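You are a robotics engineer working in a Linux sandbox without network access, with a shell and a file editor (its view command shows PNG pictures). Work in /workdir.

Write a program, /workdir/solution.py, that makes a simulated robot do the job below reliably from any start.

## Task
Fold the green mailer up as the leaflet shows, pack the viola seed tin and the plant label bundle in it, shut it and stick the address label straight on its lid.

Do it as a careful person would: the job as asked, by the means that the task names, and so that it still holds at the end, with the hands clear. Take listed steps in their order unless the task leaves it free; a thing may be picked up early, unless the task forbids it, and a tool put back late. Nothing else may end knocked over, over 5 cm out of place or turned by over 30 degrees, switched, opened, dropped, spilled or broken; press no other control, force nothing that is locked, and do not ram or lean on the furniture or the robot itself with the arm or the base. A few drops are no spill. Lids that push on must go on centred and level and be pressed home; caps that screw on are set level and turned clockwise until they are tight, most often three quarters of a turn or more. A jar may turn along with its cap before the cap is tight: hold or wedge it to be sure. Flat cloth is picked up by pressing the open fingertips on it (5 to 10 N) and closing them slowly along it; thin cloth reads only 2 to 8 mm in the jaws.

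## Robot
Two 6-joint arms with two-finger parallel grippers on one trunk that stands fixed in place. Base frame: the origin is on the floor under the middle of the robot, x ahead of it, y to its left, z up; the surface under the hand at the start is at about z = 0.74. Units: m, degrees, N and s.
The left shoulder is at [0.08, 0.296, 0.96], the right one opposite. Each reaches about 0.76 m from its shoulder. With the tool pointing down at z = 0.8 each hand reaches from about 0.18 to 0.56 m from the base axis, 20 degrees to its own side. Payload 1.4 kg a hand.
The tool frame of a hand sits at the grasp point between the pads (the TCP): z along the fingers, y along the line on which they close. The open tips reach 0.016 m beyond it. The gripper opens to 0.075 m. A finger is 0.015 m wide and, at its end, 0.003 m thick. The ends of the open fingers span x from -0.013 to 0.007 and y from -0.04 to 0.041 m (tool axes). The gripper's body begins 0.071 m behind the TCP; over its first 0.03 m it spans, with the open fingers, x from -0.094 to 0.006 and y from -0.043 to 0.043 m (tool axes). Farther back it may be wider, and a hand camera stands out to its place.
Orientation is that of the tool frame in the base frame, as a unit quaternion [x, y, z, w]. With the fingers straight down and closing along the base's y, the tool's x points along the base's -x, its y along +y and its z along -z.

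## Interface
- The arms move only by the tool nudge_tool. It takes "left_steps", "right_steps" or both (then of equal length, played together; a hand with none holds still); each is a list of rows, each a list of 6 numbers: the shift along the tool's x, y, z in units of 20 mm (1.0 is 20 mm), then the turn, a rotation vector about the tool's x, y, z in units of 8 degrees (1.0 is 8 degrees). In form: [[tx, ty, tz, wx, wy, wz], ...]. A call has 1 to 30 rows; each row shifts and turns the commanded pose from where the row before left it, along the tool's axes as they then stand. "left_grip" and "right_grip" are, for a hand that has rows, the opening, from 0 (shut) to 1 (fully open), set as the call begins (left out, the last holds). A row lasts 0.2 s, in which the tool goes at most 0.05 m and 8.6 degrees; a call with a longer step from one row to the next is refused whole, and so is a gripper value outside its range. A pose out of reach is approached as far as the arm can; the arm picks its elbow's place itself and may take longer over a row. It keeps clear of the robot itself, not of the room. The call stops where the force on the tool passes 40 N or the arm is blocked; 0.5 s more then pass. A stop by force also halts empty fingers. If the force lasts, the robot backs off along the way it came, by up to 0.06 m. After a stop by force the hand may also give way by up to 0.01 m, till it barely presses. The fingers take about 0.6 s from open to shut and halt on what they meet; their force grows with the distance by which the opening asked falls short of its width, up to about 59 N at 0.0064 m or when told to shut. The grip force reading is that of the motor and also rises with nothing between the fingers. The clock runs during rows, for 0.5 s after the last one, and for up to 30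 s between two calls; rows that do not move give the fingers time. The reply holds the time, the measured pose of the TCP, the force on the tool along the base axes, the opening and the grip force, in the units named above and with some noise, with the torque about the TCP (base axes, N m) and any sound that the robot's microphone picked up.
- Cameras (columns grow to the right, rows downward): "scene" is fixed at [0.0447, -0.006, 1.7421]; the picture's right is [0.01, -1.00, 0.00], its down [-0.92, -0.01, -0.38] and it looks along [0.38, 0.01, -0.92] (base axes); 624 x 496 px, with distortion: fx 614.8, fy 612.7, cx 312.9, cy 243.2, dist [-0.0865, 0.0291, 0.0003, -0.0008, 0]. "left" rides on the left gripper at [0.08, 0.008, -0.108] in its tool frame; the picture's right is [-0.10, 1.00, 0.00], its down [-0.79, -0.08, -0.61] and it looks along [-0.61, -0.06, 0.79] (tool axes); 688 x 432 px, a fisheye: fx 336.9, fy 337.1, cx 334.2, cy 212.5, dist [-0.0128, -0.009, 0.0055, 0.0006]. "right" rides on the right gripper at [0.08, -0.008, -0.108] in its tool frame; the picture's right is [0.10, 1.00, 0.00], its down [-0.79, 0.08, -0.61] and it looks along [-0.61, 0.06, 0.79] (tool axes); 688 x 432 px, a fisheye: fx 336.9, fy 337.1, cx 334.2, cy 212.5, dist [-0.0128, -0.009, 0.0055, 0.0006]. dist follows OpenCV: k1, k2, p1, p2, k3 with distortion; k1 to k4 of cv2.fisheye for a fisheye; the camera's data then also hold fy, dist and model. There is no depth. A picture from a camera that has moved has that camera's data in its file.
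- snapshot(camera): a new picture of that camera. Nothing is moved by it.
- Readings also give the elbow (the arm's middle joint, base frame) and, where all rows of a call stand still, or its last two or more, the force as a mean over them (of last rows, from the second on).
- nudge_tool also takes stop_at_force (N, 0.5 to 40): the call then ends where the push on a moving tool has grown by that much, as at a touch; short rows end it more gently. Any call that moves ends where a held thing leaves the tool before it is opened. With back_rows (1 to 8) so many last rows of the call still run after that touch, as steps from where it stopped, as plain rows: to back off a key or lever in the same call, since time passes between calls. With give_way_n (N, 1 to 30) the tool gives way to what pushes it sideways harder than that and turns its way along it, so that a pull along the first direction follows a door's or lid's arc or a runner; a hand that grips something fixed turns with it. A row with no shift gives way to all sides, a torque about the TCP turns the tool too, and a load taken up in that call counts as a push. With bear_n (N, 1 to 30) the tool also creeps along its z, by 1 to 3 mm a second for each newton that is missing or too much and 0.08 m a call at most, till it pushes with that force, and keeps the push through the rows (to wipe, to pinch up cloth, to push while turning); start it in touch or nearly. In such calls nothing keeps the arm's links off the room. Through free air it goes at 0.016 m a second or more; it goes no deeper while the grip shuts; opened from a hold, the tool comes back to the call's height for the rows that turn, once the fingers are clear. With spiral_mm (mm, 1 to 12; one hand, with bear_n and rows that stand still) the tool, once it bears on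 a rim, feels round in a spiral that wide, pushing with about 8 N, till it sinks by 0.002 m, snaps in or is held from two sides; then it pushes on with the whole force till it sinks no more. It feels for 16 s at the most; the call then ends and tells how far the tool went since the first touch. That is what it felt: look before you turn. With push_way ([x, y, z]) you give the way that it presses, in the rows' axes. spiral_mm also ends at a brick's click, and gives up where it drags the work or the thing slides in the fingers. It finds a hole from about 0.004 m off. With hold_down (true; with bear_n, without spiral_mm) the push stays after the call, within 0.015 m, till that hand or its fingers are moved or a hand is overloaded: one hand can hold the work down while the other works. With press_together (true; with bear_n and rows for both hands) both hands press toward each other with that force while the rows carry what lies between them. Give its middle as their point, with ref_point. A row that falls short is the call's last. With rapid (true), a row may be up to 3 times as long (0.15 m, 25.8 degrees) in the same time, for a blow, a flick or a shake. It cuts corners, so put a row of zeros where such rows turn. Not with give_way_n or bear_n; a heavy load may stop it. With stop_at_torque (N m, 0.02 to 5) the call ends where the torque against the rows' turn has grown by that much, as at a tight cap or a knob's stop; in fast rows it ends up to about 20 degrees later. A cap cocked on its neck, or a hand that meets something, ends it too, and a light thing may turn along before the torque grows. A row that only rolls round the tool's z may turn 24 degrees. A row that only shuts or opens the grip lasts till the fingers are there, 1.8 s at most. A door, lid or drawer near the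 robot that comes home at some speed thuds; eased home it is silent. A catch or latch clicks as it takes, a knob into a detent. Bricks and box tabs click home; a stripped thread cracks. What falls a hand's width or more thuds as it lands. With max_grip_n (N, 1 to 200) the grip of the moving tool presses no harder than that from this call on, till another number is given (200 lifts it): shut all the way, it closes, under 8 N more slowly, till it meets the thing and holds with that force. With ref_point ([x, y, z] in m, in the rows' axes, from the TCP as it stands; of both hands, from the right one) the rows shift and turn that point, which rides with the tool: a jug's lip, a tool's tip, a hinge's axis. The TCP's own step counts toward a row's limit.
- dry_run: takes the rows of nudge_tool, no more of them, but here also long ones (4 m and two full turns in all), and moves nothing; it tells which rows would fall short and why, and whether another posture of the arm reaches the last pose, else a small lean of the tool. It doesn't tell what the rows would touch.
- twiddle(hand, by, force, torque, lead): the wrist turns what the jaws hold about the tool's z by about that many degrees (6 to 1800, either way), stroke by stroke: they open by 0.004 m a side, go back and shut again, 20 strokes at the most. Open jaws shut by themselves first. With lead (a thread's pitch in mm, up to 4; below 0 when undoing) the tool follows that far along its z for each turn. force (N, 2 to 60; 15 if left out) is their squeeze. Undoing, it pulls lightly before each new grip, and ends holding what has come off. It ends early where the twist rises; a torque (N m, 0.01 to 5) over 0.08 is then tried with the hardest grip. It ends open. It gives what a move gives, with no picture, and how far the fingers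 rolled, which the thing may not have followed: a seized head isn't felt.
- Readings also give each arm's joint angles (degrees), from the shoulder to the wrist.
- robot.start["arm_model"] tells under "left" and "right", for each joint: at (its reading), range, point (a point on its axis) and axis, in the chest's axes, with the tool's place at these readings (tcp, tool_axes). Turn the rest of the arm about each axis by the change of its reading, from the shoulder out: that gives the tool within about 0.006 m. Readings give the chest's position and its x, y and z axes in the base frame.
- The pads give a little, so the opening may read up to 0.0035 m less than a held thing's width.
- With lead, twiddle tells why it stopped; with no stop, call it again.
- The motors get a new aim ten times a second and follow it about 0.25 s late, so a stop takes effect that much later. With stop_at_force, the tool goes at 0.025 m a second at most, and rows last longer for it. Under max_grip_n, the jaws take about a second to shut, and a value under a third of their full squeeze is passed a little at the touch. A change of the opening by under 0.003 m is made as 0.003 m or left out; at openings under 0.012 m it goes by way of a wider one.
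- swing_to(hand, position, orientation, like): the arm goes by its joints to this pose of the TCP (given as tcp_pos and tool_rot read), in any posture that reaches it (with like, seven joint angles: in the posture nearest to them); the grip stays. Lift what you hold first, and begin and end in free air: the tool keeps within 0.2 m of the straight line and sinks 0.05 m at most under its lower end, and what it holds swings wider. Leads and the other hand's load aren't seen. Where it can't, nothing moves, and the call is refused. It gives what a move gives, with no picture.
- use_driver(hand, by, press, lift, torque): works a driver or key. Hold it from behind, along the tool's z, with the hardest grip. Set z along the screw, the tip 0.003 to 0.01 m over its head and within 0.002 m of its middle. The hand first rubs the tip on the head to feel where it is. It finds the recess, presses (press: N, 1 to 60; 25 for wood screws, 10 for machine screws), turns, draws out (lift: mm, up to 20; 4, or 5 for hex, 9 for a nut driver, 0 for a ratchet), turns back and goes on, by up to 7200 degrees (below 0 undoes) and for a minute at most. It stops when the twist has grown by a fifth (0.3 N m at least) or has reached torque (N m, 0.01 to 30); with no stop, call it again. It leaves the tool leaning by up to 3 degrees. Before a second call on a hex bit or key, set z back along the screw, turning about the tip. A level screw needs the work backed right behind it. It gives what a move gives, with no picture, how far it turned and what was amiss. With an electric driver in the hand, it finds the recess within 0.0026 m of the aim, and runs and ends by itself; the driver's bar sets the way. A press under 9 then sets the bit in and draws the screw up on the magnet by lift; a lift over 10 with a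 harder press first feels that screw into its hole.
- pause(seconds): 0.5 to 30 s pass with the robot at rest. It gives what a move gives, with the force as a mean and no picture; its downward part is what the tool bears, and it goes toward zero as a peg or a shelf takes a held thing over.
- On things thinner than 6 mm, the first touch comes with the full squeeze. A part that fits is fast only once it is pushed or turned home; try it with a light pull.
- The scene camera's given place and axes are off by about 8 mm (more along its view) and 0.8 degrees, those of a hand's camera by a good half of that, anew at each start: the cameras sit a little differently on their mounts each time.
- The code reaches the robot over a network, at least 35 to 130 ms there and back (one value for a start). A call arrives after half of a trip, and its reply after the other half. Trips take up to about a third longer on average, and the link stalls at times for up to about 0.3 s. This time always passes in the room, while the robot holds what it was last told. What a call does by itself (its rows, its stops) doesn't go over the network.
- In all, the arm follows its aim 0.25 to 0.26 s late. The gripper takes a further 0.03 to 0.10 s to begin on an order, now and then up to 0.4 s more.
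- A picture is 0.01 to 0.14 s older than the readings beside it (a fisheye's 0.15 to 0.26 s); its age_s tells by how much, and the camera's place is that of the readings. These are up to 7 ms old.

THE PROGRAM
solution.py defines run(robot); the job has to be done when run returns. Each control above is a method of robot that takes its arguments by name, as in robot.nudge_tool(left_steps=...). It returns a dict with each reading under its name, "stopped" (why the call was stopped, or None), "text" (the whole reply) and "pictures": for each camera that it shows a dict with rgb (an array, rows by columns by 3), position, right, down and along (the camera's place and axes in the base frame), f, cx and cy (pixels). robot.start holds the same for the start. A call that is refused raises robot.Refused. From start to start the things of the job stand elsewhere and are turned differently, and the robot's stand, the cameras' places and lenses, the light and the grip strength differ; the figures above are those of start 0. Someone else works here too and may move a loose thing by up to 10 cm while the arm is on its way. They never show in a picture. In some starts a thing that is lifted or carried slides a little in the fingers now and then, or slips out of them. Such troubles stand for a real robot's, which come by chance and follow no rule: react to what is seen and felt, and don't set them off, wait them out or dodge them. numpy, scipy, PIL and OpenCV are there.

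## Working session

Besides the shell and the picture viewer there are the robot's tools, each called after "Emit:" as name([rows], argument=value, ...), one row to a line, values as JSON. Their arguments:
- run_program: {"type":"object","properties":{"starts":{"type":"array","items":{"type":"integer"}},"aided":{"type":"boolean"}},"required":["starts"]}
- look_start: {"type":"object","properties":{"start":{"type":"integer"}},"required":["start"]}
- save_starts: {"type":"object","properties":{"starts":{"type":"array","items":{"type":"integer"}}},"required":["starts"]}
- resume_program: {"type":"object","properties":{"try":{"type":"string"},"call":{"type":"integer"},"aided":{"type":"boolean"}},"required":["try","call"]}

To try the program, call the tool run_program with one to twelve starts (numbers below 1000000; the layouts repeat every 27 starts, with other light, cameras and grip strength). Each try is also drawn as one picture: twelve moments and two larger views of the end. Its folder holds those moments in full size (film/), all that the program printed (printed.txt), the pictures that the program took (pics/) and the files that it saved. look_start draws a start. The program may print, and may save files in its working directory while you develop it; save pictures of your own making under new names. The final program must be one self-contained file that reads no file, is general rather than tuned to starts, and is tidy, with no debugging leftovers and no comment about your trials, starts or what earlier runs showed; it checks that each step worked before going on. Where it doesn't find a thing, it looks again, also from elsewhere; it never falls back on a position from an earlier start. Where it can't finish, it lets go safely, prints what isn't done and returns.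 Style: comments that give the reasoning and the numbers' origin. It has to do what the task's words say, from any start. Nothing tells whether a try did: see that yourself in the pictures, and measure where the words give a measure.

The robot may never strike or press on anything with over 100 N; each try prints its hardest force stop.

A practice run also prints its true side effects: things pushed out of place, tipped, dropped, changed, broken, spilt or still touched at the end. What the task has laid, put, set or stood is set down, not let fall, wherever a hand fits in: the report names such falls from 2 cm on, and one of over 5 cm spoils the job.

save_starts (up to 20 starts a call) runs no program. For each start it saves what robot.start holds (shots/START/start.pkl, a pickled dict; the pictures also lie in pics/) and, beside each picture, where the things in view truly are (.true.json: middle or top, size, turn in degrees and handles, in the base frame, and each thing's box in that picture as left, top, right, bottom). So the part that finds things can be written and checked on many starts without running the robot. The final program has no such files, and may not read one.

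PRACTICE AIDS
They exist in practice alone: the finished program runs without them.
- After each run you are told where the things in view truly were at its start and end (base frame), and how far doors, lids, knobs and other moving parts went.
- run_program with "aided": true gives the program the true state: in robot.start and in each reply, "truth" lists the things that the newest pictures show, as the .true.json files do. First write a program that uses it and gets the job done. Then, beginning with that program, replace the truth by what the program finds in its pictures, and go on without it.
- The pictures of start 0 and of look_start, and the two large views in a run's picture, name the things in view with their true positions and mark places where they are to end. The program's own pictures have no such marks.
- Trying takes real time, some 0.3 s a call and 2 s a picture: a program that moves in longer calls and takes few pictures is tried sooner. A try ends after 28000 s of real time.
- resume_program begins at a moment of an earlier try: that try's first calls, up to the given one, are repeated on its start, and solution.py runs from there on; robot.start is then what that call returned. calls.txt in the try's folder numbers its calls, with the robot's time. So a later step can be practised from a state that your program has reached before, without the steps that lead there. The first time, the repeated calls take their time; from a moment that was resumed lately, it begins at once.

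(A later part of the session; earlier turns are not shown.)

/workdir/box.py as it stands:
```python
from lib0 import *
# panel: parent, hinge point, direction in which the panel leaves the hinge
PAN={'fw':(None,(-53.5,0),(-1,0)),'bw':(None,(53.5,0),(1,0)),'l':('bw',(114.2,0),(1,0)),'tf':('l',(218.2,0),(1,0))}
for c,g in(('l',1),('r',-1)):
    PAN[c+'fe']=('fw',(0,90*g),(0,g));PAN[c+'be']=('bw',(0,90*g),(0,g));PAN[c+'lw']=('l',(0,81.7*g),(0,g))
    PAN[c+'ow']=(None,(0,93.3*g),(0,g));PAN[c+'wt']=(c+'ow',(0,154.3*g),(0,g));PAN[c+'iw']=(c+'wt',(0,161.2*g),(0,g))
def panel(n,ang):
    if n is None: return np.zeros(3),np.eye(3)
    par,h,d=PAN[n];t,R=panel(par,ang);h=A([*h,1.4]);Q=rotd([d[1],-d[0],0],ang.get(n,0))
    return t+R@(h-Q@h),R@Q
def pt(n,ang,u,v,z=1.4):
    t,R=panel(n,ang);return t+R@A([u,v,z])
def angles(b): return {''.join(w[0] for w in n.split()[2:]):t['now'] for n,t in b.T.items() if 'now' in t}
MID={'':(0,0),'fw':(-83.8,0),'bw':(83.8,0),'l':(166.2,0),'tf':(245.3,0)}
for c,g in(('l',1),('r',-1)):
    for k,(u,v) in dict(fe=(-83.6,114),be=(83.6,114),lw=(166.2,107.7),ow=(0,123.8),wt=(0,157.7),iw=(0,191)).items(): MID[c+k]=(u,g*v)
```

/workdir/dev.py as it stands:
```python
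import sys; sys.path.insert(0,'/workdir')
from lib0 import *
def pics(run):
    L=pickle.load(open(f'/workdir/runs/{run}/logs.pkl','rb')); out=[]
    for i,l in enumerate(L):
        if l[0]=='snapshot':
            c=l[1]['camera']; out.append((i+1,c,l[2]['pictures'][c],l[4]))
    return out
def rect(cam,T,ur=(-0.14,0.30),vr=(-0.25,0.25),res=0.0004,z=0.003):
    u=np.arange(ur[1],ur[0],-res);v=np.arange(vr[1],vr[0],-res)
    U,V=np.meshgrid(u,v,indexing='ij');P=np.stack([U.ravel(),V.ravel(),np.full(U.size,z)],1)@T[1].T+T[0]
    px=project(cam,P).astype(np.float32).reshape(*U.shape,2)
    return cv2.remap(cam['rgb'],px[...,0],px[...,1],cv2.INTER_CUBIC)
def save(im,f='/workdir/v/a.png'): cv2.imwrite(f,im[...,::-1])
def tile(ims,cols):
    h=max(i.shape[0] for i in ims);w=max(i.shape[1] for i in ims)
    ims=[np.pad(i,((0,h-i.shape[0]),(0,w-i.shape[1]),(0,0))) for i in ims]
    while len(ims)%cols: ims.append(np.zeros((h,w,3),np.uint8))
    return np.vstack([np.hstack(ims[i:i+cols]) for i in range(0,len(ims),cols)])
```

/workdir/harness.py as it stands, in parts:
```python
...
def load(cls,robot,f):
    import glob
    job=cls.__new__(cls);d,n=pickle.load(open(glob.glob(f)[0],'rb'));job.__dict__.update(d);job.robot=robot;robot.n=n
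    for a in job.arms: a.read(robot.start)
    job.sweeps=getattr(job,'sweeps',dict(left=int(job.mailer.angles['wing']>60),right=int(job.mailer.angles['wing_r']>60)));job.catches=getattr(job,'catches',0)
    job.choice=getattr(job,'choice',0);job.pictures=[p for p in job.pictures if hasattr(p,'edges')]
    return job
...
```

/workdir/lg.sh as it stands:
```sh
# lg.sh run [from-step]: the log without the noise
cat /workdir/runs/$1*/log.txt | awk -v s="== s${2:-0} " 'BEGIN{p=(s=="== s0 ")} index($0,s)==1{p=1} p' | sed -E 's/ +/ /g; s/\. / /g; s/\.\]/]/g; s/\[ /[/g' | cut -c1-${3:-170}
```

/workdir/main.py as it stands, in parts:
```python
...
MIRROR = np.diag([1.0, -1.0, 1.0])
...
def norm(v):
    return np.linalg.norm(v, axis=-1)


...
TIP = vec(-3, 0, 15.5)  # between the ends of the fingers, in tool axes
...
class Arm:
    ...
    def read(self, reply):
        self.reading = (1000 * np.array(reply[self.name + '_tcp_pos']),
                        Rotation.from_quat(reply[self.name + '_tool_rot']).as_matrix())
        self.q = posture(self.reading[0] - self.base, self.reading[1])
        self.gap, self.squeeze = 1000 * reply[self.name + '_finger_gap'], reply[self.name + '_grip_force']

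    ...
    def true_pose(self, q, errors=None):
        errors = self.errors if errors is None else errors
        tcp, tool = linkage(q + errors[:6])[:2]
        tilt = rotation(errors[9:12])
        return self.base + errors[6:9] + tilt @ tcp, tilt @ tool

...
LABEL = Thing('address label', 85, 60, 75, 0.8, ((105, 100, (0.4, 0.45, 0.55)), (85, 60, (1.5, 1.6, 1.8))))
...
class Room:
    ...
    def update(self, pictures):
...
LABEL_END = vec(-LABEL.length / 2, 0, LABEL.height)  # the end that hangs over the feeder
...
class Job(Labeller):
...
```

```bash
cd /workdir; sh lg.sh 146_start433 14 200 | head -40; sh lg.sh 146_start437 11 200 | head -40; cat pc.py; sh lg.sh 146_start440 9 200 | head -30
```

```text
== s14 stick on the label call 591 clock 1139.7 MB 486
592 hold 3 riw=87 tf=88 rwt=93 | d [1 -3] 0 R[-8 173 133][1 0 1]g51.7
603 pinched | d [1 -3] 0 R[-47 409 83][5 1 6]g0.8
 ! 604 stopped in row 8 (right hand): the held thing left the tool; the commanded pose is now the measured one
604 TROUBLE While trying to stick on the label: a move stopped in row 8 (right hand): the held thing left the tool.
621 LOOK [363 -29 -4] llw=79 rlw=90 rwt=82 riw=98 ERR llw=79(90)
625 LOOK [363 -29 -4] ERR llw=79(90)
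628 score 0.47 [-43.2 13.7 0 ] 39.5 riw=87 llw=90 rwt=93 | d [2 -2] 0 R[-15 21 115][-1 2 0]g0.6
630 touch | d [2 -2] 0 R[-16 20 102][-1 1 0]g0.6
632 down | d [2 -4] -2 R[-28 20 71][1 1 6]g0.2
635 pinned | d [2 -4] -2 L[10 -15 64][-1 0 3]g0.0 R[-28 20 71][0 1 6]g0.2
638 out | d [2 -4] -2 L[10 -15 64][-1 0 3]g0.0 R[-59 18 71][1 -1 2]g12.4
652 LOOK [364 -30 -6] l=88 llw=78 rwt=82 riw=98 ERR llw=78(90) ex 0.68
653 score 0.80 [1 2 0] -0.9 riw=87 l=92 llw=90 rwt=92 | d [1 -3] 0 
== s11 fold the left wing call 486 clock 944.1 MB 481
490 pinched l=-1 rwt=93 riw=87 | d [-2 1] 0 R[-16 90 29][-1 0 -1]g8.8
493 LOOK [384 1 -4] rwt=82 riw=98
497 pinched rwt=94 riw=87 | d [-0 1] 0 L[55 102 116][0 0 -2]g2.2 R[-19 91 25][-5 1 -5]g9.4
499 top tf=73 llw=65 | d [-1 2] 0 L[34 92 116][1 1 -2]g2.4 R[-19 90 25][-5 0 -5]g9.4
505 LOOK [385 4 -4] l=2 llw=21 rwt=82 riw=98
508 wing l=-6 tf=65 rwt=94 riw=86 llw=152 | d [-1 -0] 0 L[40 49 121][9 0 7]g0.0 R[-20 92 25][-5 -1 -5]g9.4
516 LOOK [381 5 -4] l=-1 tf=78 llw=92 rwt=82 riw=98 ERR tf=78(65)
== s12 fold the right wing call 516 clock 1015.1 MB 481
520 pinched rwt=93 riw=87 llw=89 | d [-0 -1] 0 L[-24 89 40][0 0 -1]g8.8
523 LOOK [382 4 -4] tf=75 rwt=82 riw=98
527 pinched rwt=93 riw=87 | d [-1 -0] 0 L[-29 91 37][-4 1 -3]g9.2 R[53 104 112][-1 2 -6]g2.0
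529 top rlw=65 tf=65 | d [-2 -0] 0 L[-29 91 37][-4 1 -3]g9.2 R[32 91 113][-1 0 -5]g2.4
535 LOOK [382 4 -5] l=2 tf=76 rlw=36 rwt=82 riw=98
538 wing l=-13 rlw=127 tf=65 rwt=93 riw=87 | d [-1 -1] 1 L[-29 90 37][-3 0 -4]g9.0 R[28 46 113][-3 -4 -2]g0.0
546 LOOK [380 4 -3] l=-1 rlw=66 rwt=82 riw=98
546 TROUBLE While trying to fold the right wing: the crease wing_r is at 66 degrees.
564 LOOK [379 3 -3] 
568 pinched rwt=93 | d [0 -1] 0 L[-24 90 41][0 0 0]g8.8
571 LOOK [381 3 -4] rwt=82
574 wing l=-7 rlw=165 rwt=93 riw=87 | d [-1 -2] 0 L[-30 90 38][-3 1 -3]g9.0 R[48 48 123][10 1 8]g0.0
582 LOOK [380 3 -3] l=-0 rlw=100 rwt=82 riw=98
== s13 shut the lid call 582 clock 1155.8 MB 481
 plan [380 3 -3] Rj2=4 Rj3=2
 plan -> [380 -45 -4]
587 pinched rwt=93 riw=87 | d [-1 -1] 0 L[-23 90 41][1 0 0]g8.8
595 LOOK [379 -39 -4] rwt=82 riw=98
598 press l=12 tf=116 rwt=93 riw=87 lwt=81 | d [-0 -1] 0 R[32 8 151][-8 3 -9]g40.1
600 43 l=28 bw=91 | d [-1 -1] 0 R[-7 8 126][5 3 1]g38.1
 ! 601 stopped in row 3 (right hand): the held thing left the tool; the commanded pose is now the measured one
603 fork l=48 tf=112 | d [4 -0] 0 R[-19 8 113][-4 3 -1]g26.4
605 60 l=62 tf=107 | d [4 0] 0 R[-31 8 94][-7 3 -4]g26.4
607 in l=79 tf=99 | d [6 1] 0 R[-35 8 70][-5 3 -6]g29.1
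609 half l=82 tf=96 | d [4 1] 0 R[-37 7 66][0 3 -8]g34.2
611 upright | d [-1 0] 0 R[-49 9 70][-3 5 -11]g52.0
613 pressed l=91 tf=88 | d [-1 0] 0 R[-50 8 60][-3 4 -6]g52.0
618 LOOK [379 -38 -3] l=87 tf=99 rwt=82 riw=98 ERR tf=99(88)
== s14 stick on the label call 618 clock 1220.0 MB 481
619 hold 0 l=91 tf=88 rwt=92 riw=87 | d [-1 -1] 0 R[-17 174 132][-1 0 0]g52.0
625 pinched | d [-1 -1] 0 R[217 226 86][5 0 9]g0.5
"pc.py run:n[:cam] ... tile the program's pictures of log call n (or the last before), cropped about the mailer"
import sys,glob,re,os,pickle
from dev import *
ims=[]
for a in sys.argv[1:]:
    r,n,*c=a.split(':');c=c[0] if c else 'scene'
    d=glob.glob(f'/workdir/runs/{r}*')[0];fs=sorted(glob.glob(f'{d}/pics/*_{c}.png'),key=lambda f:int(os.path.basename(f).split('_')[0]))
    ns=[m for name,k,_,m in pickle.load(open(d+'/logs.pkl','rb')) if name=='snapshot' and k['camera']==c]
    fs=fs[-len(ns):];i=max(i for i,m in enumerate(ns) if m<=int(n));im=cv2.imread(fs[i])[...,::-1];print(ns[i],os.path.basename(fs[i]),end='; ')
    ims.append(cv2.resize(im[90:450,110:530],None,fx=1.3,fy=1.3,interpolation=cv2.INTER_CUBIC) if c=='scene' else cv2.resize(im,(546,343)))
save(tile(ims,min(3,len(ims))))
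== s9 pack the label bundle call 447 clock 875.8 MB 489
448 score 0.27 [14.2 7.5 0 ] | d [-1 0] 0 
 plan [401 -12 12] Llid=13
 plan -> [400 -45 28]
453 pinched fw=89 | d [-2 1] 0 L[-13 92 29][2 3 -1]g8.8
461 LOOK [399 -41 28] fw=92 rwt=82 riw=98
 plan [399 -41 28] Lchest=5 Llid=3
467 gripped score 0.70 [3 2 0] 0 rwt=86 fw=89 riw=93 | d [-1 0] 0 L[100 457 6][0 1 -1]g21.3
 ! 468 stopped in row 15 (left hand): the held thing left the tool; the commanded pose is now the measured one
469 TROUBLE While trying to pack the label bundle: the plant label bundle slipped from the jaws.
488 LOOK [398 -41 28] fw=92 tf=3 rwt=82 riw=98
489 score 0.27 [14.8 6 0 ] rwt=86 riw=93 | d [-0 0] 0 
 plan [398 -41 28] Lchest=5 Llid=3
500 gripped score 0.83 [25.1 -69.9 0 ] -0 fw=89 | d [-1 0] 0 L[-13 225 5][-1 2 -2]g0.0
500 TROUBLE While trying to pack the label bundle: the plant label bundle is not in the middle of the jaws.
519 LOOK [398 -41 28] fw=92 rwt=82 riw=98
520 score 0.27 [14.8 5.5 0 ] rwt=86 riw=93 | d [-0 -0] 0 
 plan [398 -41 28] card=19 Lchest=5 Llid=3
 plan -> [430 -45 24]
525 pinched fw=89 | d [-1 -1] 0 R[-13 90 31][2 0 1]g8.8
533 LOOK [427 -45 25] fw=92 rwt=82 riw=98
 plan [427 -45 25] card=8 Llid=6
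539 gripped score 0.61 [-0.5 -1 0 ] 0 rwt=86 fw=89 riw=93 | d [-1 1] 0 L[-113 195 5][-2 3 -2]g21.3
544 LOOK [433 -47 22] fw=92 rwt=82 riw=98
547 above score 0.61 [-0.9 -2 0 ] 90 tf=-0 rwt=86 fw=89 riw=93 | d [-1 0] 0 L[-22 -5 96][-2 0 0]g21.3
549 seated | d [-1 0] 0 L[-23 -6 13][2 -3 4]g21.3
557 LOOK [435 -46 22] fw=92 rwt=82 riw=98
558 score 0.79 [-22.7 -10.3 0 ] rwt=86 riw=93 | d [-1 0] 0 
== s10 fold the tuck flap call 558 clock 1053.3 MB 489
 plan [435 -46 22] Lj5=3
```

```bash
cd /workdir; for d in runs/13[5-9]* runs/14[0-6]*; do [ -f $d/log.txt ] && grep -q "^== s14" $d/log.txt && { echo -n "$(basename $d): "; sed -n '/^== s14/,$p' $d/log.txt | grep -E "hold [0-9]|pinched .*g0\.[0-9]$|pinched .*g[0-9]+\.[0-9]$|stopped|TROUBLE|score" | sed -E 's/[a-z]+=-?[0-9]+ ?//g; s/\| d \[[^]]*\] -?[0-9]+ //; s/the commanded.*//; s/ +/ /g; s/stopped in row//; s/\(right hand\): the//' | grep -v "g8\.\|g9\." | sed -E 's/(hold [0-9]).*/\1/; s/(score [0-9.]+ \[[^]]*\] -?[0-9.]+).*/\1/' | tr '\n' ';' | cut -c1-330; echo; }; done
```

```text
137_start409: 561 hold 1;575 pinched R[-60 428 82][4 1 5]g0.6;579 score 0.77 [-6. -2.5 0. ] 0.9;605 score 0.82 [3.5 1.5 0. ] 0.9;

140_start410: 572 hold 0;586 pinched R[193 257 87][ 5 -3 10]g0.3;588 TROUBLE While trying to stick on the label: forced.;607 TROUBLE While trying to stick on the label: forced.;625 TROUBLE While trying to stick on the label: forced.;644 TROUBLE While trying to stick on the label: forced.;662 TROUBLE While trying to stick on the label: forced.

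141_start417: 589 hold 0;603 pinched R[104 181 86][ 3 -1 9]g0.3;607 score 0.80 [ 8. -2.5 0. ] 0.0;633 score 0.83 [ 1.5 -2. 0. ] -0.9;

141_start419: 566 hold 0;573 pinched L[ -3 176 130][-3 0 -2]g52.4 R[148 278 86][3 2 9]g0.3;577 score 0.79 [ 5.5 -3. -0. ] 0.3;603 score 0.81 [ 0. -1. 0.] 0.3;

141_start421: 665 hold 5;679 pinched R[-85 324 86][6 2 9]g0.3;683 score 0.81 [ 1.5 2.5 -0. ] -0.6;709 score 0.83 [5. 0.5 0. ] -0.3;

141_start422: 621 hold 0;635 pinched R[ 52 344 86][7 1 9]g0.4;639 score 0.79 [ 1.5 -0. -0. ] -0.6;665 score 0.81 [1. 1. 0.] -0.3;

141_start423: 559 hold 0;573 pinched R[139 310 88][ 9 -1 11]g0.3;577 score 0.79 [ 2. 1. -0.] -0.3;603 score 0.82 [ 0. -1. 0.] 0.3;

145_start425: 579 hold 4;593 pinched R[-156 404 86][ 1 -2 9]g0.8;597 score 0.76 [ 1.5 -2. -0. ] -0.6;623 score 0.84 [-0. 2. 0.] -0.3;

145_start426: 606 hold 0;620 pinched R[-70 277 85][7 1 8]g0.6;624 score 0.80 [ 5.5 -2.5 0. ] 0.9;650 score 0.83 [-0.5 0.5 0. ] -0.9;

145_start427: 632 hold 1;646 pinched R[-29 433 82][5 2 5]g0.5;650 score 0.77 [-7. 0. 0.] 0.0;676 score 0.82 [ 1. -2. 0.] 0.3;

145_start428: 615 hold 0;629 pinched R[ 43 326 83][4 1 6]g0.5;633 score 0.77 [ 2. 0.5 -0. ] -0.3;659 score 0.80 [-0.5 -1. 0. ] -0.3;

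145_start429: 610 hold 0;624 pinched R[ 79 403 88][ 6 1 11]g0.6;628 score 0.38 [ 1.3 -1.6 -0. ] -69.1;653 score 0.81 [ 1.6 -1.6 0. ] 2.6;

145_start430: 597 hold 4;604 pinched L[ -3 174 131][-2 -1 -1]g52.0 R[ 49 378 85][ 2 -1 8]g0.7;608 score 0.72 [-0.5 1. 0. ] -1.1;634 score 0.81 [-0.5 -1. 0. ] 0.0;

145_start431: 594 hold 0;601 pinched L[ -9 173 132][-2 -2 -1]g52.0 R[-16 288 86][ 8 -2 9]g0.4;605 score 0.78 [ 3. -6. -0.] -2.0;631 score 0.82 [ 1.5 -0.5 0. ] -0.6;

145_start432: 671 hold 0;685 pinched R[ 52 268 85][ 8 -2 8]g0.1;689 score 0.78 [-3. 0. 0.] 0.0;715 score 0.82 [ 4. -0.5 0. ] 0.0;

146_start433: 592 hold 3;603 pinched R[-47 409 83][5 1 6]g0.8; ! 604  8  held thing left the tool; ;604 TROUBLE While trying to stick on the label: a move  8  held thing left the tool.;628 score 0.47 [-43.2 13.7 0. ] 39.5;653 score 0.80 [1. 2. 0.] -0.9;

146_start434: 591 hold 3;611 TROUBLE While trying to stick on the label: the address label could not be made out from close by.;630 hold 3;650 TROUBLE While trying to stick on the label: the address label could not be made out from close by.;669 hold 3;689 TROUBLE While trying to stick on the label: the address label could not be made out fro

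146_start435: 602 hold 0;615 pinched R[-27 238 87][ 8 -3 10]g0.3;623 score 0.82 [ 6. -4.5 0. ] -1.1;649 score 0.82 [ 0.5 -1.5 0. ] 0.0;

146_start436: 665 hold 1;682 pinched R[-42 416 83][6 0 6]g0.4;690 score 0.78 [ 1. -2.5 -0. ] 0.0;716 score 0.83 [-0. -0.5 0. ] 0.9;

146_start437: 619 hold 0;625 pinched R[217 226 86][5 0 9]g0.5;633 score 0.79 [ 2.5 -0.5 0. ] 0.0;659 score 0.82 [-1. -1. 0.] 1.1;

146_start438: 568 hold 0;581 pinched R[181 224 86][ 6 -5 9]g0.3;589 score 0.79 [-1.5 -6. 0. ] -0.6;615 score 0.83 [ 0.5 -1. 0. ] 0.3;

146_start439: 635 hold 1;648 pinched R[-62 292 84][ 5 -1 7]g0.6;656 score 0.79 [-2. -1. -0.] 0.9;682 score 0.82 [ 2. -0.5 0. ] 0.6;

146_start440: 717 hold 0;723 pinched L[ -1 173 132][-2 0 -1]g52.4 R[-44 322 86][7 1 9]g0.2;731 score 0.81 [ 0. -5.5 0. ] -0.6;757 score 0.83 [ 2. -0. 0.] -0.3;
```

```bash
cd /workdir; cat > w10.py <<'E'
import sys,glob,pickle
from harness import *
for run in sys.argv[1:]:
    d=glob.glob(f'runs/{run}*')[0]
    job=Job.__new__(Job);ck,n0=pickle.load(open(f'{d}/s14.ck','rb'));job.__dict__.update(ck)
    L=pickle.load(open(d+'/logs.pkl','rb'));arm=job.right;lab=None;print(run)
    for name,k,r,n in L:
        for t in r.get('truth',[]):
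            if t['name']=='address label' and lab is None and n>=n0: lab=t
        if n>n0 and lab and 'right_tcp_pos' in r:
            arm.read(r);o,ax=job.room.places[LABEL]
            p=arm.true_pose(arm.q);tip=(p[0]+p[1]@MIRROR@TIP-o)@ax-LABEL_END
            if norm(tip)<100: print('  ',n,name,len(k.get('right_steps',[])),'tip',tip,'gap',round(arm.gap,1),'F',r['right_force'],'grip',r['right_grip_force'],(r['stopped'] or '')[:60],re.findall('heard.*',r['text']))
E
python w10.py 146_start433 146_start438 146_start440 145_start429
```

```text
146_start433
   593 nudge_tool 20 tip [-20.8  -0.7  57.6] gap 33.6 F [-0.6, 0.6, 0.4] grip 0.1  []
   598 nudge_tool 17 tip [-19.9  -0.5  60.3] gap 34.7 F [1.1, 1.9, 1.1] grip 0.1  []
   600 nudge_tool 6 tip [-9.7 -1.   5. ] gap 34.7 F [0.8, 1.1, 0.2] grip 0.1  []
   601 nudge_tool 5 tip [18.1  1.   3.2] gap 34.7 F [-1.4, 0.6, 1.1] grip 0.0  []
   602 nudge_tool 6 tip [20.9  1.2  7.6] gap 0.8 F [-0.3, -0.2, 1.3] grip 0.5  []
   604 nudge_tool 12 tip [ 7.2 -0.2 61.7] gap 0.6 F [-0.3, -0.8, -1.5] grip 0.0 stopped in row 8 (right hand): the held thing left the tool; []
   605 nudge_tool 4 tip [ 7.1 -0.4 61.5] gap 0.6 F [-0.4, -0.8, 0.1] grip 0.0  []
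   606 nudge_tool 0 tip [ 7.2 -0.4 61.6] gap 0.6 F [-0.9, 0.5, -0.2] grip 0.0  []
   607 nudge_tool 4 tip [ 7.2 -0.4 61.6] gap 0.6 F [-0.1, -0.1, -0.2] grip 0.0  []
   608 nudge_tool 1 tip [ 7.2 -1.1 61.7] gap 0.6 F [0.0, -0.4, 0.0] grip 0.1  []
   609 nudge_tool 4 tip [ 7.2 -0.9 61.7] gap 0.6 F [-0.5, -0.2, -0.1] grip 0.0  []
   610 nudge_tool 0 tip [ 7.3 -1.  61.7] gap 0.6 F [-0.2, 0.6, 0.0] grip 0.0  []
   611 nudge_tool 4 tip [ 7.3 -1.  61.7] gap 0.6 F [-0.8, -0.2, -0.5] grip 0.1  []
   612 nudge_tool 1 tip [ 7.4 -1.  62.2] gap 0.6 F [1.6, 0.7, -1.6] grip 0.1  []
   613 swing_to 0 tip [ 7.3 -1.  62.2] gap 0.6 F [0.1, -0.3, -0.1] grip 0.0  []
   614 swing_to 0 tip [ 7.4 -0.9 62.1] gap 0.6 F [-0.2, -0.4, -0.1] grip 0.0  []
   615 nudge_tool 0 tip [ 7.4 -0.9 62.1] gap 0.6 F [0.4, 0.2, 0.1] grip 0.2  []
   616 nudge_tool 0 tip [ 7.4 -0.9 62.1] gap 0.6 F [0.2, -0.1, 0.7] grip 0.1  []
   618 nudge_tool 0 tip [ 7.4 -0.9 62.1] gap 0.6 F [-0.8, 0.2, -1.0] grip 0.0  []
146_start438
   576 nudge_tool 22 tip [-24.6   0.5  53.6] gap 34.0 F [0.2, 0.1, 1.2] grip 0.1  []
   578 nudge_tool 6 tip [-14.8   2.4  -3.5] gap 34.0 F [-1.2, 0.1, 0.7] grip 0.1  []
   579 nudge_tool 5 tip [14.2  5.1 -3. ] gap 34.0 F [-0.7, -0.5, 0.7] grip 0.1  []
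   580 nudge_tool 6 tip [22.3  8.4 10.9] gap 0.3 F [-1.7, 1.1, 1.9] grip 15.7  []
   582 nudge_tool 12 tip [-0.2  3.1 87.9] gap 0.3 F [0.6, 0.0, -1.3] grip 15.1  []
146_start440
   718 nudge_tool 21 tip [-18.    2.   62.7] gap 33.9 F [-0.8, 0.4, -0.6] grip 0.1  []
   720 nudge_tool 6 tip [-8.9  1.4  4.2] gap 33.9 F [0.4, 0.7, 0.0] grip 0.0  []
   721 nudge_tool 5 tip [17.1  2.   1.7] gap 33.9 F [-1.1, 1.0, -0.1] grip 0.0  []
   722 nudge_tool 6 tip [23.6  3.6 10.6] gap 0.2 F [-3.4, 0.8, 5.1] grip 55.3  []
   724 nudge_tool 12 tip [ 1.5  0.  92. ] gap 0.2 F [1.1, -0.2, -0.9] grip 55.3  []
145_start429
   618 nudge_tool 23 tip [-20.4  -1.2  61.3] gap 33.9 F [-0.2, 0.4, 1.1] grip 0.0  []
   621 nudge_tool 6 tip [-8.9 -0.8  4.3] gap 33.9 F [-1.0, 0.7, 1.2] grip 0.1  []
   622 nudge_tool 5 tip [16.9 -0.1  1.3] gap 33.9 F [-2.5, -0.4, -0.1] grip 0.0  []
   623 nudge_tool 6 tip [24.4 -1.6 13. ] gap 0.6 F [-1.5, 0.5, 2.2] grip 2.8  []
   625 nudge_tool 12 tip [ 3.4 -1.2 91.2] gap 0.6 F [0.1, 0.1, -0.8] grip 2.5  []
```

```bash
cd /workdir; python - <<'E'
import pickle,glob
L=pickle.load(open('runs/146_start440/logs.pkl','rb'))
for name,k,r,n in L:
    if 717<=n<=724:
        for t in r.get('truth',[]):
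            if 'label' in t['name'] and 'bundle' not in t['name']: print(n,k,t)
E
python pc.py 146_start440:719:right 146_start440:723:scene 146_start433:603:scene 146_start433:627:scene 146_start433:628:scene 145_start429:627:scene
```

```text
717 {'camera': 'scene'} {'name': 'address label', 'centre': [0.393, -0.292, 0.815], 'size': [0.06, 0.085, 0.0], 'yaw': -100.0, 'tilt': 0, 'foot_top_z': [0.814, 0.816]}
717 {'camera': 'scene'} {'name': 'label feeder', 'centre': [0.433, -0.3, 0.777], 'size': [0.12, 0.118, 0.075], 'yaw': -100.0, 'tilt': 0, 'foot_top_z': [0.74, 0.815]}
718 {'right_grip': 0.4533333333333333, 'right_steps': [[0.1963575429051258, -0.21573637465992448, -0.39044285546987834, 0.4641361054651298, -0.3258907695352365, -0.8758893882952835], [0.25424793581163657, -0.30700435105396007, -0.21465826289482343, 0.37691221894886556, -0.12709624063049207, -0.7265260531341127], [0.2799261046824012, -0.2919972416151812, -0.20141739896421135, 0.3834833410445321, -0.10783680452918569, -0.7177790069186092], [0.3042959801643944, -0.2740720784376025, -0.18856340308741404, 0.3892709863316528, -0.08776002864071046, -0.7084231727446519], [0.3270174685657941, -0.25346194026547275, -0.17612717063242522, 0.39413603253287327, -0.06684147190317524, -0.6984864329246339], [0.3477957993261015, -0.2304376035980272, -0.16412935673017431, 0.39792573079111054, -0.0450797571160988, -0.6879989634190062], [0.36638536014153217, -0.2052988701981946, -0.15258010555055115, 0.40047730014469773, -0.022499163356929433, -0.6769931870468924], [0.38122797681029985, -0.178920039696174, -0.14338442128928947, 0.4021768081531764, -0.0002067526947445325, -0.665521473150383], [0.3935915210334441, -0.15153882403853255, -0.13459465348873428, 0.40248542837483736, 0.022769820923361953, -0.6534536455063897], [0.40492883005904645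, -0.12230926771377085, -0.12402236257007963, 0.40037336353745884, 0.04752864524775383, -0.6409552085193648], [0.41364307354692703, -0.09218935728247171, -0.11380376097207716, 0.39632569558178504, 0.07274354847870479, -0.6281026958005947], [0.4197160944934434, -0.061490634093736674, -0.10390905329458892, 0.39019352438976773, 0.09823891418364324, -0.6149452823122443], [0.4231690582205966, -0.03051175144456598, -0.09429926014759973, 0.381846299838669, 0.12381063444787889, -0.6015344834907105], [0.4240578555641754, 0.0004664913656632205, -0.0849261672256696, 0.3711763770957382, 0.14922840347514524, -0.5879241401473795], [0.42246784106092605, 0.03118513818696638, -0.07573250829836778, 0.3581031526331234, 0.17423872410979213, -0.5741704779514936], [0.0, 0.0, 0.0, -5.745783292829123e-15, -9.807071485130513e-15, 1.2548701857938065e-15], [0.0, 0.0, 0.0, -5.745783292829123e-15, -9.807071485130513e-15, 1.2548701857938065e-15], [0.0, 0.0, 0.0, -5.745783292829123e-15, -9.807071485130513e-15, 1.2548701857938065e-15], [0.0, 0.0, 0.0, -5.745783292829123e-15, -9.807071485130513e-15, 1.2548701857938065e-15], [0.0, 0.0, 0.0, -5.745783292829123e-15, -9.807071485130513e-15, 1.2548701857938065e-15], [0.0, 0.0, 0.0, -5.745783292829123e-15, -9.807071485130513e-15, 1.2548701857938065e-15]]} {'name': 'address label', 'centre': [0.393, -0.292, 0.815], 'size': [0.06, 0.085, 0.0], 'yaw': -100.0, 'tilt': 0, 'foot_top_z': [0.814, 0.816]}
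718 {'right_grip': 0.4533333333333333, 'right_steps': [[0.1963575429051258, -0.21573637465992448, -0.39044285546987834, 0.4641361054651298, -0.3258907695352365, -0.8758893882952835], [0.25424793581163657, -0.30700435105396007, -0.21465826289482343, 0.37691221894886556, -0.12709624063049207, -0.7265260531341127], [0.2799261046824012, -0.2919972416151812, -0.20141739896421135, 0.3834833410445321, -0.10783680452918569, -0.7177790069186092], [0.3042959801643944, -0.2740720784376025, -0.18856340308741404, 0.3892709863316528, -0.08776002864071046, -0.7084231727446519], [0.3270174685657941, -0.25346194026547275, -0.17612717063242522, 0.39413603253287327, -0.06684147190317524, -0.6984864329246339], [0.3477957993261015, -0.2304376035980272, -0.16412935673017431, 0.39792573079111054, -0.0450797571160988, -0.6879989634190062], [0.36638536014153217, -0.2052988701981946, -0.15258010555055115, 0.40047730014469773, -0.022499163356929433, -0.6769931870468924], [0.38122797681029985, -0.178920039696174, -0.14338442128928947, 0.4021768081531764, -0.0002067526947445325, -0.665521473150383], [0.3935915210334441, -0.15153882403853255, -0.13459465348873428, 0.40248542837483736, 0.022769820923361953, -0.6534536455063897], [0.40492883005904645, -0.12230926771377085, -0.12402236257007963, 0.40037336353745884, 0.04752864524775383, -0.6409552085193648], [0.41364307354692703, -0.09218935728247171, -0.11380376097207716, 0.39632569558178504, 0.07274354847870479, -0.6281026958005947], [0.4197160944934434, -0.061490634093736674, -0.10390905329458892, 0.39019352438976773, 0.09823891418364324, -0.6149452823122443], [0.4231690582205966, -0.03051175144456598, -0.09429926014759973, 0.381846299838669, 0.12381063444787889, -0.6015344834907105], [0.4240578555641754, 0.0004664913656632205, -0.0849261672256696, 0.3711763770957382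, 0.14922840347514524, -0.5879241401473795], [0.42246784106092605, 0.03118513818696638, -0.07573250829836778, 0.3581031526331234, 0.17423872410979213, -0.5741704779514936], [0.0, 0.0, 0.0, -5.745783292829123e-15, -9.807071485130513e-15, 1.2548701857938065e-15], [0.0, 0.0, 0.0, -5.745783292829123e-15, -9.807071485130513e-15, 1.2548701857938065e-15], [0.0, 0.0, 0.0, -5.745783292829123e-15, -9.807071485130513e-15, 1.2548701857938065e-15], [0.0, 0.0, 0.0, -5.745783292829123e-15, -9.807071485130513e-15, 1.2548701857938065e-15], [0.0, 0.0, 0.0, -5.745783292829123e-15, -9.807071485130513e-15, 1.2548701857938065e-15], [0.0, 0.0, 0.0, -5.745783292829123e-15, -9.807071485130513e-15, 1.2548701857938065e-15]]} {'name': 'label feeder', 'centre': [0.433, -0.3, 0.777], 'size': [0.12, 0.118, 0.075], 'yaw': -100.0, 'tilt': 0, 'foot_top_z': [0.74, 0.815]}
719 {'camera': 'right'} {'name': 'address label', 'centre': [0.393, -0.292, 0.815], 'size': [0.06, 0.085, 0.0], 'yaw': -100.0, 'tilt': 0, 'foot_top_z': [0.814, 0.816]}
719 {'camera': 'right'} {'name': 'label feeder', 'centre': [0.433, -0.3, 0.777], 'size': [0.12, 0.118, 0.075], 'yaw': -100.0, 'tilt': 0, 'foot_top_z': [0.74, 0.815]}
720 {'right_steps': [[0.018338133619379037, 0.4830869298573995, 0.5914049313353656, -0.17299358109101515, -0.022066467669700624, -0.0366040527249955], [-0.015524370018763247, 0.2293425261345236, 0.41552103797248163, 0.00032767760645391206, -0.025258296349724704, -0.02526885553827423], [-0.014961179757383241, 0.22900280711622636, 0.4154792340497878, 0.0010054148419505731, -0.025310975387922405, -0.025397918793089568], [-0.01441269773474286, 0.22867763865230498, 0.41542730768612623, 0.0016839687850698482, -0.025353150622004984, -0.025531102276786063], [-0.01387778972494133, 0.22837311704258703, 0.4153708030956492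, 0.0023601172563575755, -0.025383317063208368, -0.025669652905534322], [-0.013354267755075314, 0.22809806154003867, 0.4153156230521688, 0.0030298789483558424, -0.025399765429574794, -0.025814992545740448]]} {'name': 'address label', 'centre': [0.393, -0.292, 0.815], 'size': [0.06, 0.085, 0.0], 'yaw': -100.0, 'tilt': 0, 'foot_top_z': [0.814, 0.816]}
720 {'right_steps': [[0.018338133619379037, 0.4830869298573995, 0.5914049313353656, -0.17299358109101515, -0.022066467669700624, -0.0366040527249955], [-0.015524370018763247, 0.2293425261345236, 0.41552103797248163, 0.00032767760645391206, -0.025258296349724704, -0.02526885553827423], [-0.014961179757383241, 0.22900280711622636, 0.4154792340497878, 0.0010054148419505731, -0.025310975387922405, -0.025397918793089568], [-0.01441269773474286, 0.22867763865230498, 0.41542730768612623, 0.0016839687850698482, -0.025353150622004984, -0.025531102276786063], [-0.01387778972494133, 0.22837311704258703, 0.4153708030956492, 0.0023601172563575755, -0.025383317063208368, -0.025669652905534322], [-0.013354267755075314, 0.22809806154003867, 0.4153156230521688, 0.0030298789483558424, -0.025399765429574794, -0.025814992545740448]]} {'name': 'label feeder', 'centre': [0.433, -0.3, 0.777], 'size': [0.12, 0.118, 0.075], 'yaw': -100.0, 'tilt': 0, 'foot_top_z': [0.74, 0.815]}
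721 {'right_grip': 0.4533333333333333, 'right_steps': [[-0.1979714359513346, -0.715697666015887, 0.31723861082800375, 0.11891386674993756, -0.05979220625634889, 0.04991985396255526], [0.012312482781891777, -0.29126980990781454, 0.30323951509791847, -0.0005970017125896924, -0.0011607870462759142, 0.0001547949783417974], [0.01243263329203868, -0.2907989678815933, 0.30289586873639707, 0.001295572232080268, -0.00107957601345595, -0.00041703008964038483], [0.0, 0.0, 0.0, -2.873881689088936e-14, 1.2609172207584208e-14, -1.1927506031754675e-14], [0.0, 0.0, 0.0, -2.873881689088936e-14, 1.2609172207584208e-14, -1.1927506031754675e-14]]} {'name': 'address label', 'centre': [0.393, -0.292, 0.815], 'size': [0.06, 0.085, 0.0], 'yaw': -100.0, 'tilt': 0, 'foot_top_z': [0.814, 0.816]}
721 {'right_grip': 0.4533333333333333, 'right_steps': [[-0.1979714359513346, -0.715697666015887, 0.31723861082800375, 0.11891386674993756, -0.05979220625634889, 0.04991985396255526], [0.012312482781891777, -0.29126980990781454, 0.30323951509791847, -0.0005970017125896924, -0.0011607870462759142, 0.0001547949783417974], [0.01243263329203868, -0.2907989678815933, 0.30289586873639707, 0.001295572232080268, -0.00107957601345595, -0.00041703008964038483], [0.0, 0.0, 0.0, -2.873881689088936e-14, 1.2609172207584208e-14, -1.1927506031754675e-14], [0.0, 0.0, 0.0, -2.873881689088936e-14, 1.2609172207584208e-14, -1.1927506031754675e-14]]} {'name': 'label feeder', 'centre': [0.433, -0.3, 0.777], 'size': [0.12, 0.118, 0.075], 'yaw': -100.0, 'tilt': 0, 'foot_top_z': [0.74, 0.815]}
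722 {'right_grip': 0.0, 'max_grip_n': 20, 'right_steps': [[0.0, 0.0, 0.0, 1.3730686881185738e-13, -6.138902396568958e-14, 6.153260785973484e-14], [0.0, 0.0, 0.0, -2.873881689088936e-14, 1.2609172207584208e-14, -1.1927506031754675e-14], [0.0, 0.0, 0.0, -2.873881689088936e-14, 1.2609172207584208e-14, -1.1927506031754675e-14], [0.0, 0.0, 0.0, -2.873881689088936e-14, 1.2609172207584208e-14, -1.1927506031754675e-14], [0.0, 0.0, 0.0, -2.873881689088936e-14, 1.2609172207584208e-14, -1.1927506031754675e-14], [0.0, 0.0, 0.0, -2.873881689088936e-14, 1.2609172207584208e-14, -1.1927506031754675e-14]]} {'name': 'address label', 'centre': [0.402, -0.293, 0.826], 'size': [0.06, 0.085, 0.0], 'yaw': -101.0, 'tilt': 0, 'foot_top_z': [0.815, 0.836]}
722 {'right_grip': 0.0, 'max_grip_n': 20, 'right_steps': [[0.0, 0.0, 0.0, 1.3730686881185738e-13, -6.138902396568958e-14, 6.153260785973484e-14], [0.0, 0.0, 0.0, -2.873881689088936e-14, 1.2609172207584208e-14, -1.1927506031754675e-14], [0.0, 0.0, 0.0, -2.873881689088936e-14, 1.2609172207584208e-14, -1.1927506031754675e-14], [0.0, 0.0, 0.0, -2.873881689088936e-14, 1.2609172207584208e-14, -1.1927506031754675e-14], [0.0, 0.0, 0.0, -2.873881689088936e-14, 1.2609172207584208e-14, -1.1927506031754675e-14], [0.0, 0.0, 0.0, -2.873881689088936e-14, 1.2609172207584208e-14, -1.1927506031754675e-14]]} {'name': 'label feeder', 'centre': [0.433, -0.3, 0.777], 'size': [0.12, 0.118, 0.075], 'yaw': -100.0, 'tilt': 0, 'foot_top_z': [0.74, 0.815]}
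723 {'camera': 'scene'} {'name': 'address label', 'centre': [0.402, -0.293, 0.826], 'size': [0.06, 0.085, 0.0], 'yaw': -101.0, 'tilt': 0, 'foot_top_z': [0.815, 0.836]}
723 {'camera': 'scene'} {'name': 'label feeder', 'centre': [0.433, -0.3, 0.777], 'size': [0.12, 0.118, 0.075], 'yaw': -100.0, 'tilt': 0, 'foot_top_z': [0.74, 0.815]}
724 {'right_steps': [[0.006350680458717023, -0.20761966014180594, -0.4769714579833373, 0.012869335596367052, 0.015600682305950447, 0.01632894868242481], [-0.0007504270366743704, -0.1475461664298592, -0.32414476981767854, 0.014690153165977913, 0.02071999500315358, 0.023709291774344658], [0.04782897543336239, -0.22309752451409653, -0.39555087512426307, 0.014757808853885156, 0.03161698269074198, 0.0022845113134173736], [0.012979878414799004, -0.20759894316422817, -0.3849971314638794, 0.000858017304356171, -0.00014202642855706826, 0.00013828103159280148], [0.013344678437877905, -0.2068483014388535, -0.38466267782400654, 0.0008509406974377193, -0.00012075131393114403, 0.00010567366944625025], [0.013749549358637378, -0.22522693012371509, -0.3679387625100997, 0.0006816770999229882, -0.00017542320459242004, 0.00017838391279782097], [0.013974152944376173, -0.22454562935173242, -0.3674502230972974, 0.0006417865519165884, -0.00014956127603705718, 0.00014960583370739829], [0.014162735687017943, -0.2239197185916892, -0.36692188189574937, 0.0006023411669027648, -0.00012357875941886007, 0.00012068869293979515], [0.014318289256470457, -0.22335197651921876, -0.3663665303182273, 0.000564240333070999, -9.788189787939934e-05, 9.198115775772655e-05], [0.014444297862415367, -0.22284286051577168, -0.3657953133827555, 0.0005281701567153875, -7.27895092486537e-05, 6.375676246711037e-05], [0.014544461464765368, -0.22239102632193014, -0.3652175964486344, 0.0004946213655921241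, -4.853852835168827e-05, 3.621868873386079e-05], [0.0, 0.0, 0.0, -4.088260010540074e-17, -1.5115179451454725e-16, 2.1804053389547063e-16]]} {'name': 'address label', 'centre': [0.368, -0.293, 0.883], 'size': [0.06, 0.085, 0.0], 'yaw': -101.0, 'tilt': 53, 'foot_top_z': [0.85, 0.917]}
724 {'right_steps': [[0.006350680458717023, -0.20761966014180594, -0.4769714579833373, 0.012869335596367052, 0.015600682305950447, 0.01632894868242481], [-0.0007504270366743704, -0.1475461664298592, -0.32414476981767854, 0.014690153165977913, 0.02071999500315358, 0.023709291774344658], [0.04782897543336239, -0.22309752451409653, -0.39555087512426307, 0.014757808853885156, 0.03161698269074198, 0.0022845113134173736], [0.012979878414799004, -0.20759894316422817, -0.3849971314638794, 0.000858017304356171, -0.00014202642855706826, 0.00013828103159280148], [0.013344678437877905, -0.2068483014388535, -0.38466267782400654, 0.0008509406974377193, -0.00012075131393114403, 0.00010567366944625025], [0.013749549358637378, -0.22522693012371509, -0.3679387625100997, 0.0006816770999229882, -0.00017542320459242004, 0.00017838391279782097], [0.013974152944376173, -0.22454562935173242, -0.3674502230972974, 0.0006417865519165884, -0.00014956127603705718, 0.00014960583370739829], [0.014162735687017943, -0.2239197185916892, -0.36692188189574937, 0.0006023411669027648, -0.00012357875941886007, 0.00012068869293979515], [0.014318289256470457, -0.22335197651921876, -0.3663665303182273, 0.000564240333070999, -9.788189787939934e-05, 9.198115775772655e-05], [0.014444297862415367, -0.22284286051577168, -0.3657953133827555, 0.0005281701567153875, -7.27895092486537e-05, 6.375676246711037e-05], [0.014544461464765368, -0.22239102632193014, -0.3652175964486344, 0.0004946213655921241, -4.853852835168827e-05, 3.621868873386079e-05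], [0.0, 0.0, 0.0, -4.088260010540074e-17, -1.5115179451454725e-16, 2.1804053389547063e-16]]} {'name': 'label feeder', 'centre': [0.433, -0.3, 0.777], 'size': [0.12, 0.118, 0.075], 'yaw': -100.0, 'tilt': 0, 'foot_top_z': [0.74, 0.815]}
719 743_right.png; 723 747_scene.png; 603 631_scene.png; 627 655_scene.png; 628 656_scene.png; 627 652_scene.png; 
```

View /workdir/v/a.png

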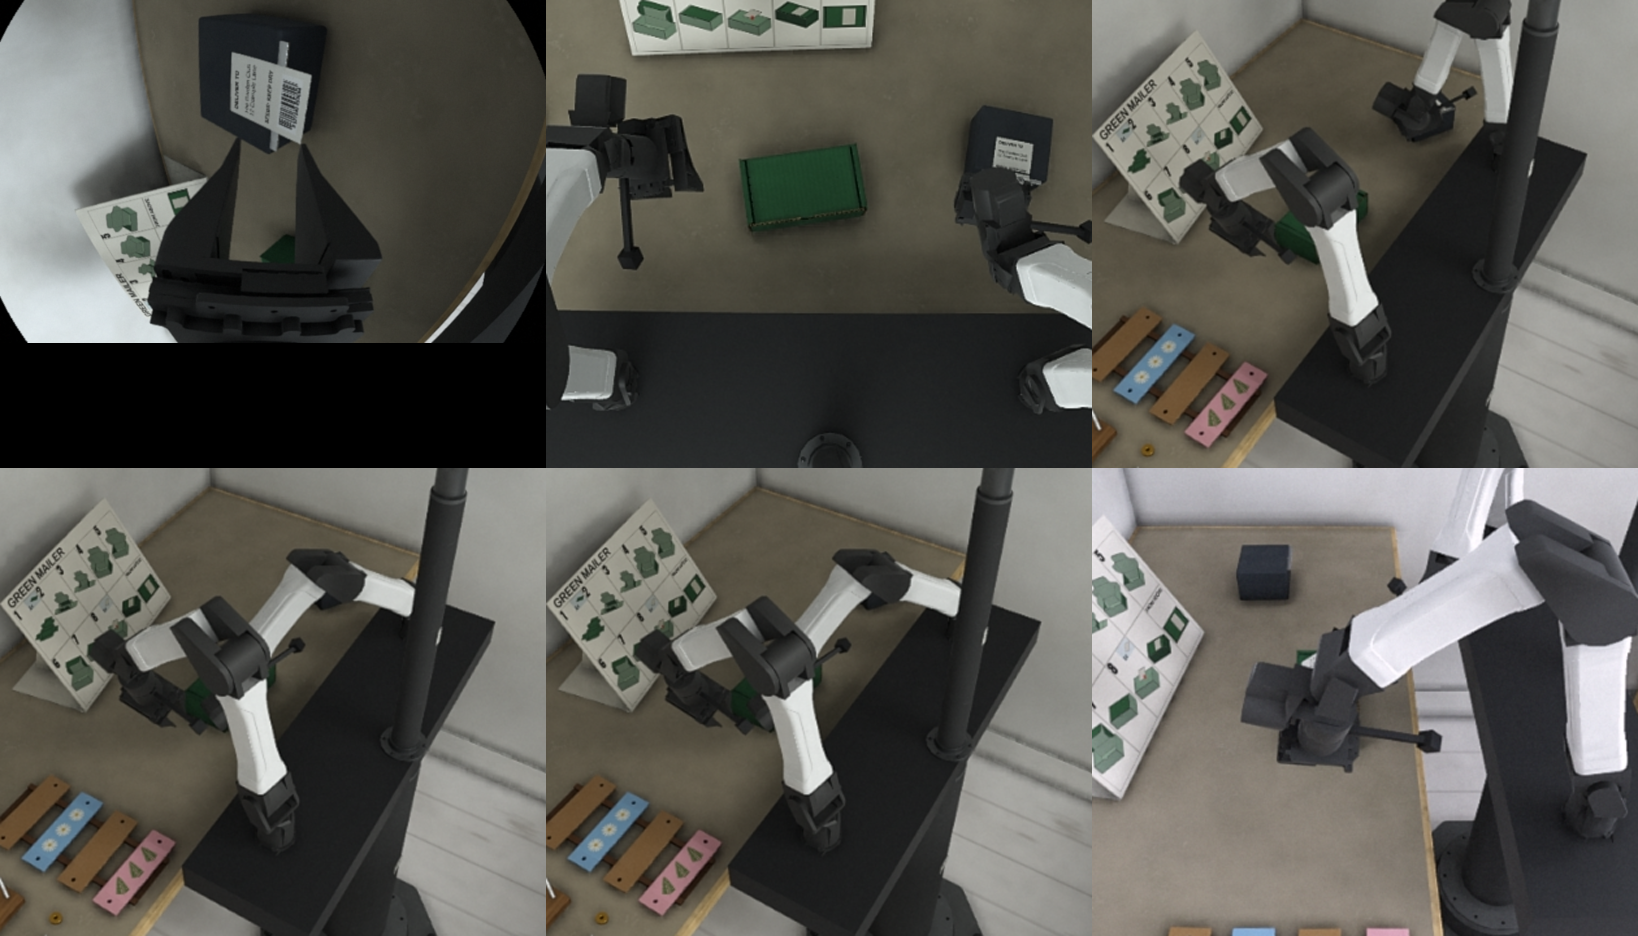

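```bash
cd /workdir; cat > w11.py <<'E'
import sys,glob,pickle,os
for d in sorted(sum([glob.glob(f'runs/{r}*') for r in sys.argv[1:]],[])):
    if not os.path.exists(d+'/s14.ck'): continue
    n0=int([l for l in open(d+'/log.txt') if l.startswith('== s14')][0].split('call ')[1].split()[0])
    L=pickle.load(open(d+'/logs.pkl','rb'))
    print(os.path.basename(d),[(round(1000*r['right_finger_gap'],1),round(r['right_grip_force'])) for name,k,r,n in L if n>n0 and 'right_finger_gap' in r and r['right_finger_gap']<0.002 and k.get('right_steps') is not None][:7])
E
python w11.py 141 145 146
```

```text
141_start417 [(0.0, 40), (0.0, 40), (0.0, 40), (0.0, 39), (0.3, 11), (0.3, 11), (0.3, 11)]
141_start419 [(0.3, 22), (0.3, 22), (0.3, 22), (0.3, 22), (0.3, 22), (0.3, 22), (0.0, 40)]
141_start421 [(0.0, 39), (0.0, 39), (0.0, 39), (0.0, 39), (0.3, 51), (0.3, 51), (0.3, 52)]
141_start422 [(0.0, 38), (0.0, 38), (0.0, 38), (0.0, 38), (0.4, 33), (0.4, 33), (0.4, 32)]
141_start423 [(0.0, 42), (0.0, 41), (0.0, 42), (0.0, 42), (0.3, 36), (0.3, 36), (0.3, 36)]
145_start425 [(0.0, 43), (0.0, 43), (0.0, 43), (0.0, 43), (0.8, 8), (0.4, 5), (0.4, 5)]
145_start426 [(0.0, 39), (0.0, 38), (0.0, 39), (0.0, 39), (0.6, 6), (0.6, 6), (0.6, 6)]
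145_start427 [(0.0, 45), (0.0, 46), (0.0, 45), (0.0, 46), (0.5, 3), (0.5, 3), (0.5, 3)]
145_start428 [(0.0, 42), (0.0, 42), (0.0, 42), (0.0, 41), (0.5, 30), (0.5, 30), (0.5, 30)]
145_start429 [(0.0, 47), (0.0, 46), (0.0, 46), (0.0, 46), (0.6, 3), (0.6, 2), (0.6, 3)]
145_start430 [(0.7, 11), (0.5, 10), (0.5, 10), (0.5, 10), (0.5, 10), (0.5, 10), (0.0, 40)]
145_start431 [(0.4, 4), (0.4, 4), (0.4, 4), (0.4, 4), (0.4, 3), (0.4, 4), (0.0, 36)]
145_start432 [(0.0, 45), (0.0, 45), (0.0, 45), (0.0, 45), (0.1, 59), (0.1, 59), (0.1, 59)]
146_start433 [(0.8, 0), (0.6, 0), (0.6, 0), (0.6, 0), (0.6, 0), (0.6, 0), (0.6, 0)]
146_start434 []
146_start435 [(0.0, 46), (0.0, 46), (0.0, 46), (0.0, 45), (0.3, 18), (0.3, 18), (0.3, 18)]
146_start436 [(0.0, 38), (0.0, 38), (0.0, 38), (0.0, 39), (0.0, 38), (0.0, 38), (0.0, 38)]
146_start437 [(0.5, 5), (0.5, 4), (0.5, 5), (0.5, 5), (0.5, 5), (0.5, 5), (0.5, 5)]
146_start438 [(0.0, 39), (0.0, 39), (0.0, 39), (0.0, 39), (0.3, 16), (0.3, 15), (0.3, 15)]
146_start439 [(0.0, 36), (0.0, 36), (0.0, 36), (0.0, 36), (0.6, 4), (0.6, 4), (0.6, 4)]
146_start440 [(0.2, 55), (0.2, 55), (0.2, 55), (0.2, 55), (0.2, 55), (0.2, 56), (0.2, 55)]
```

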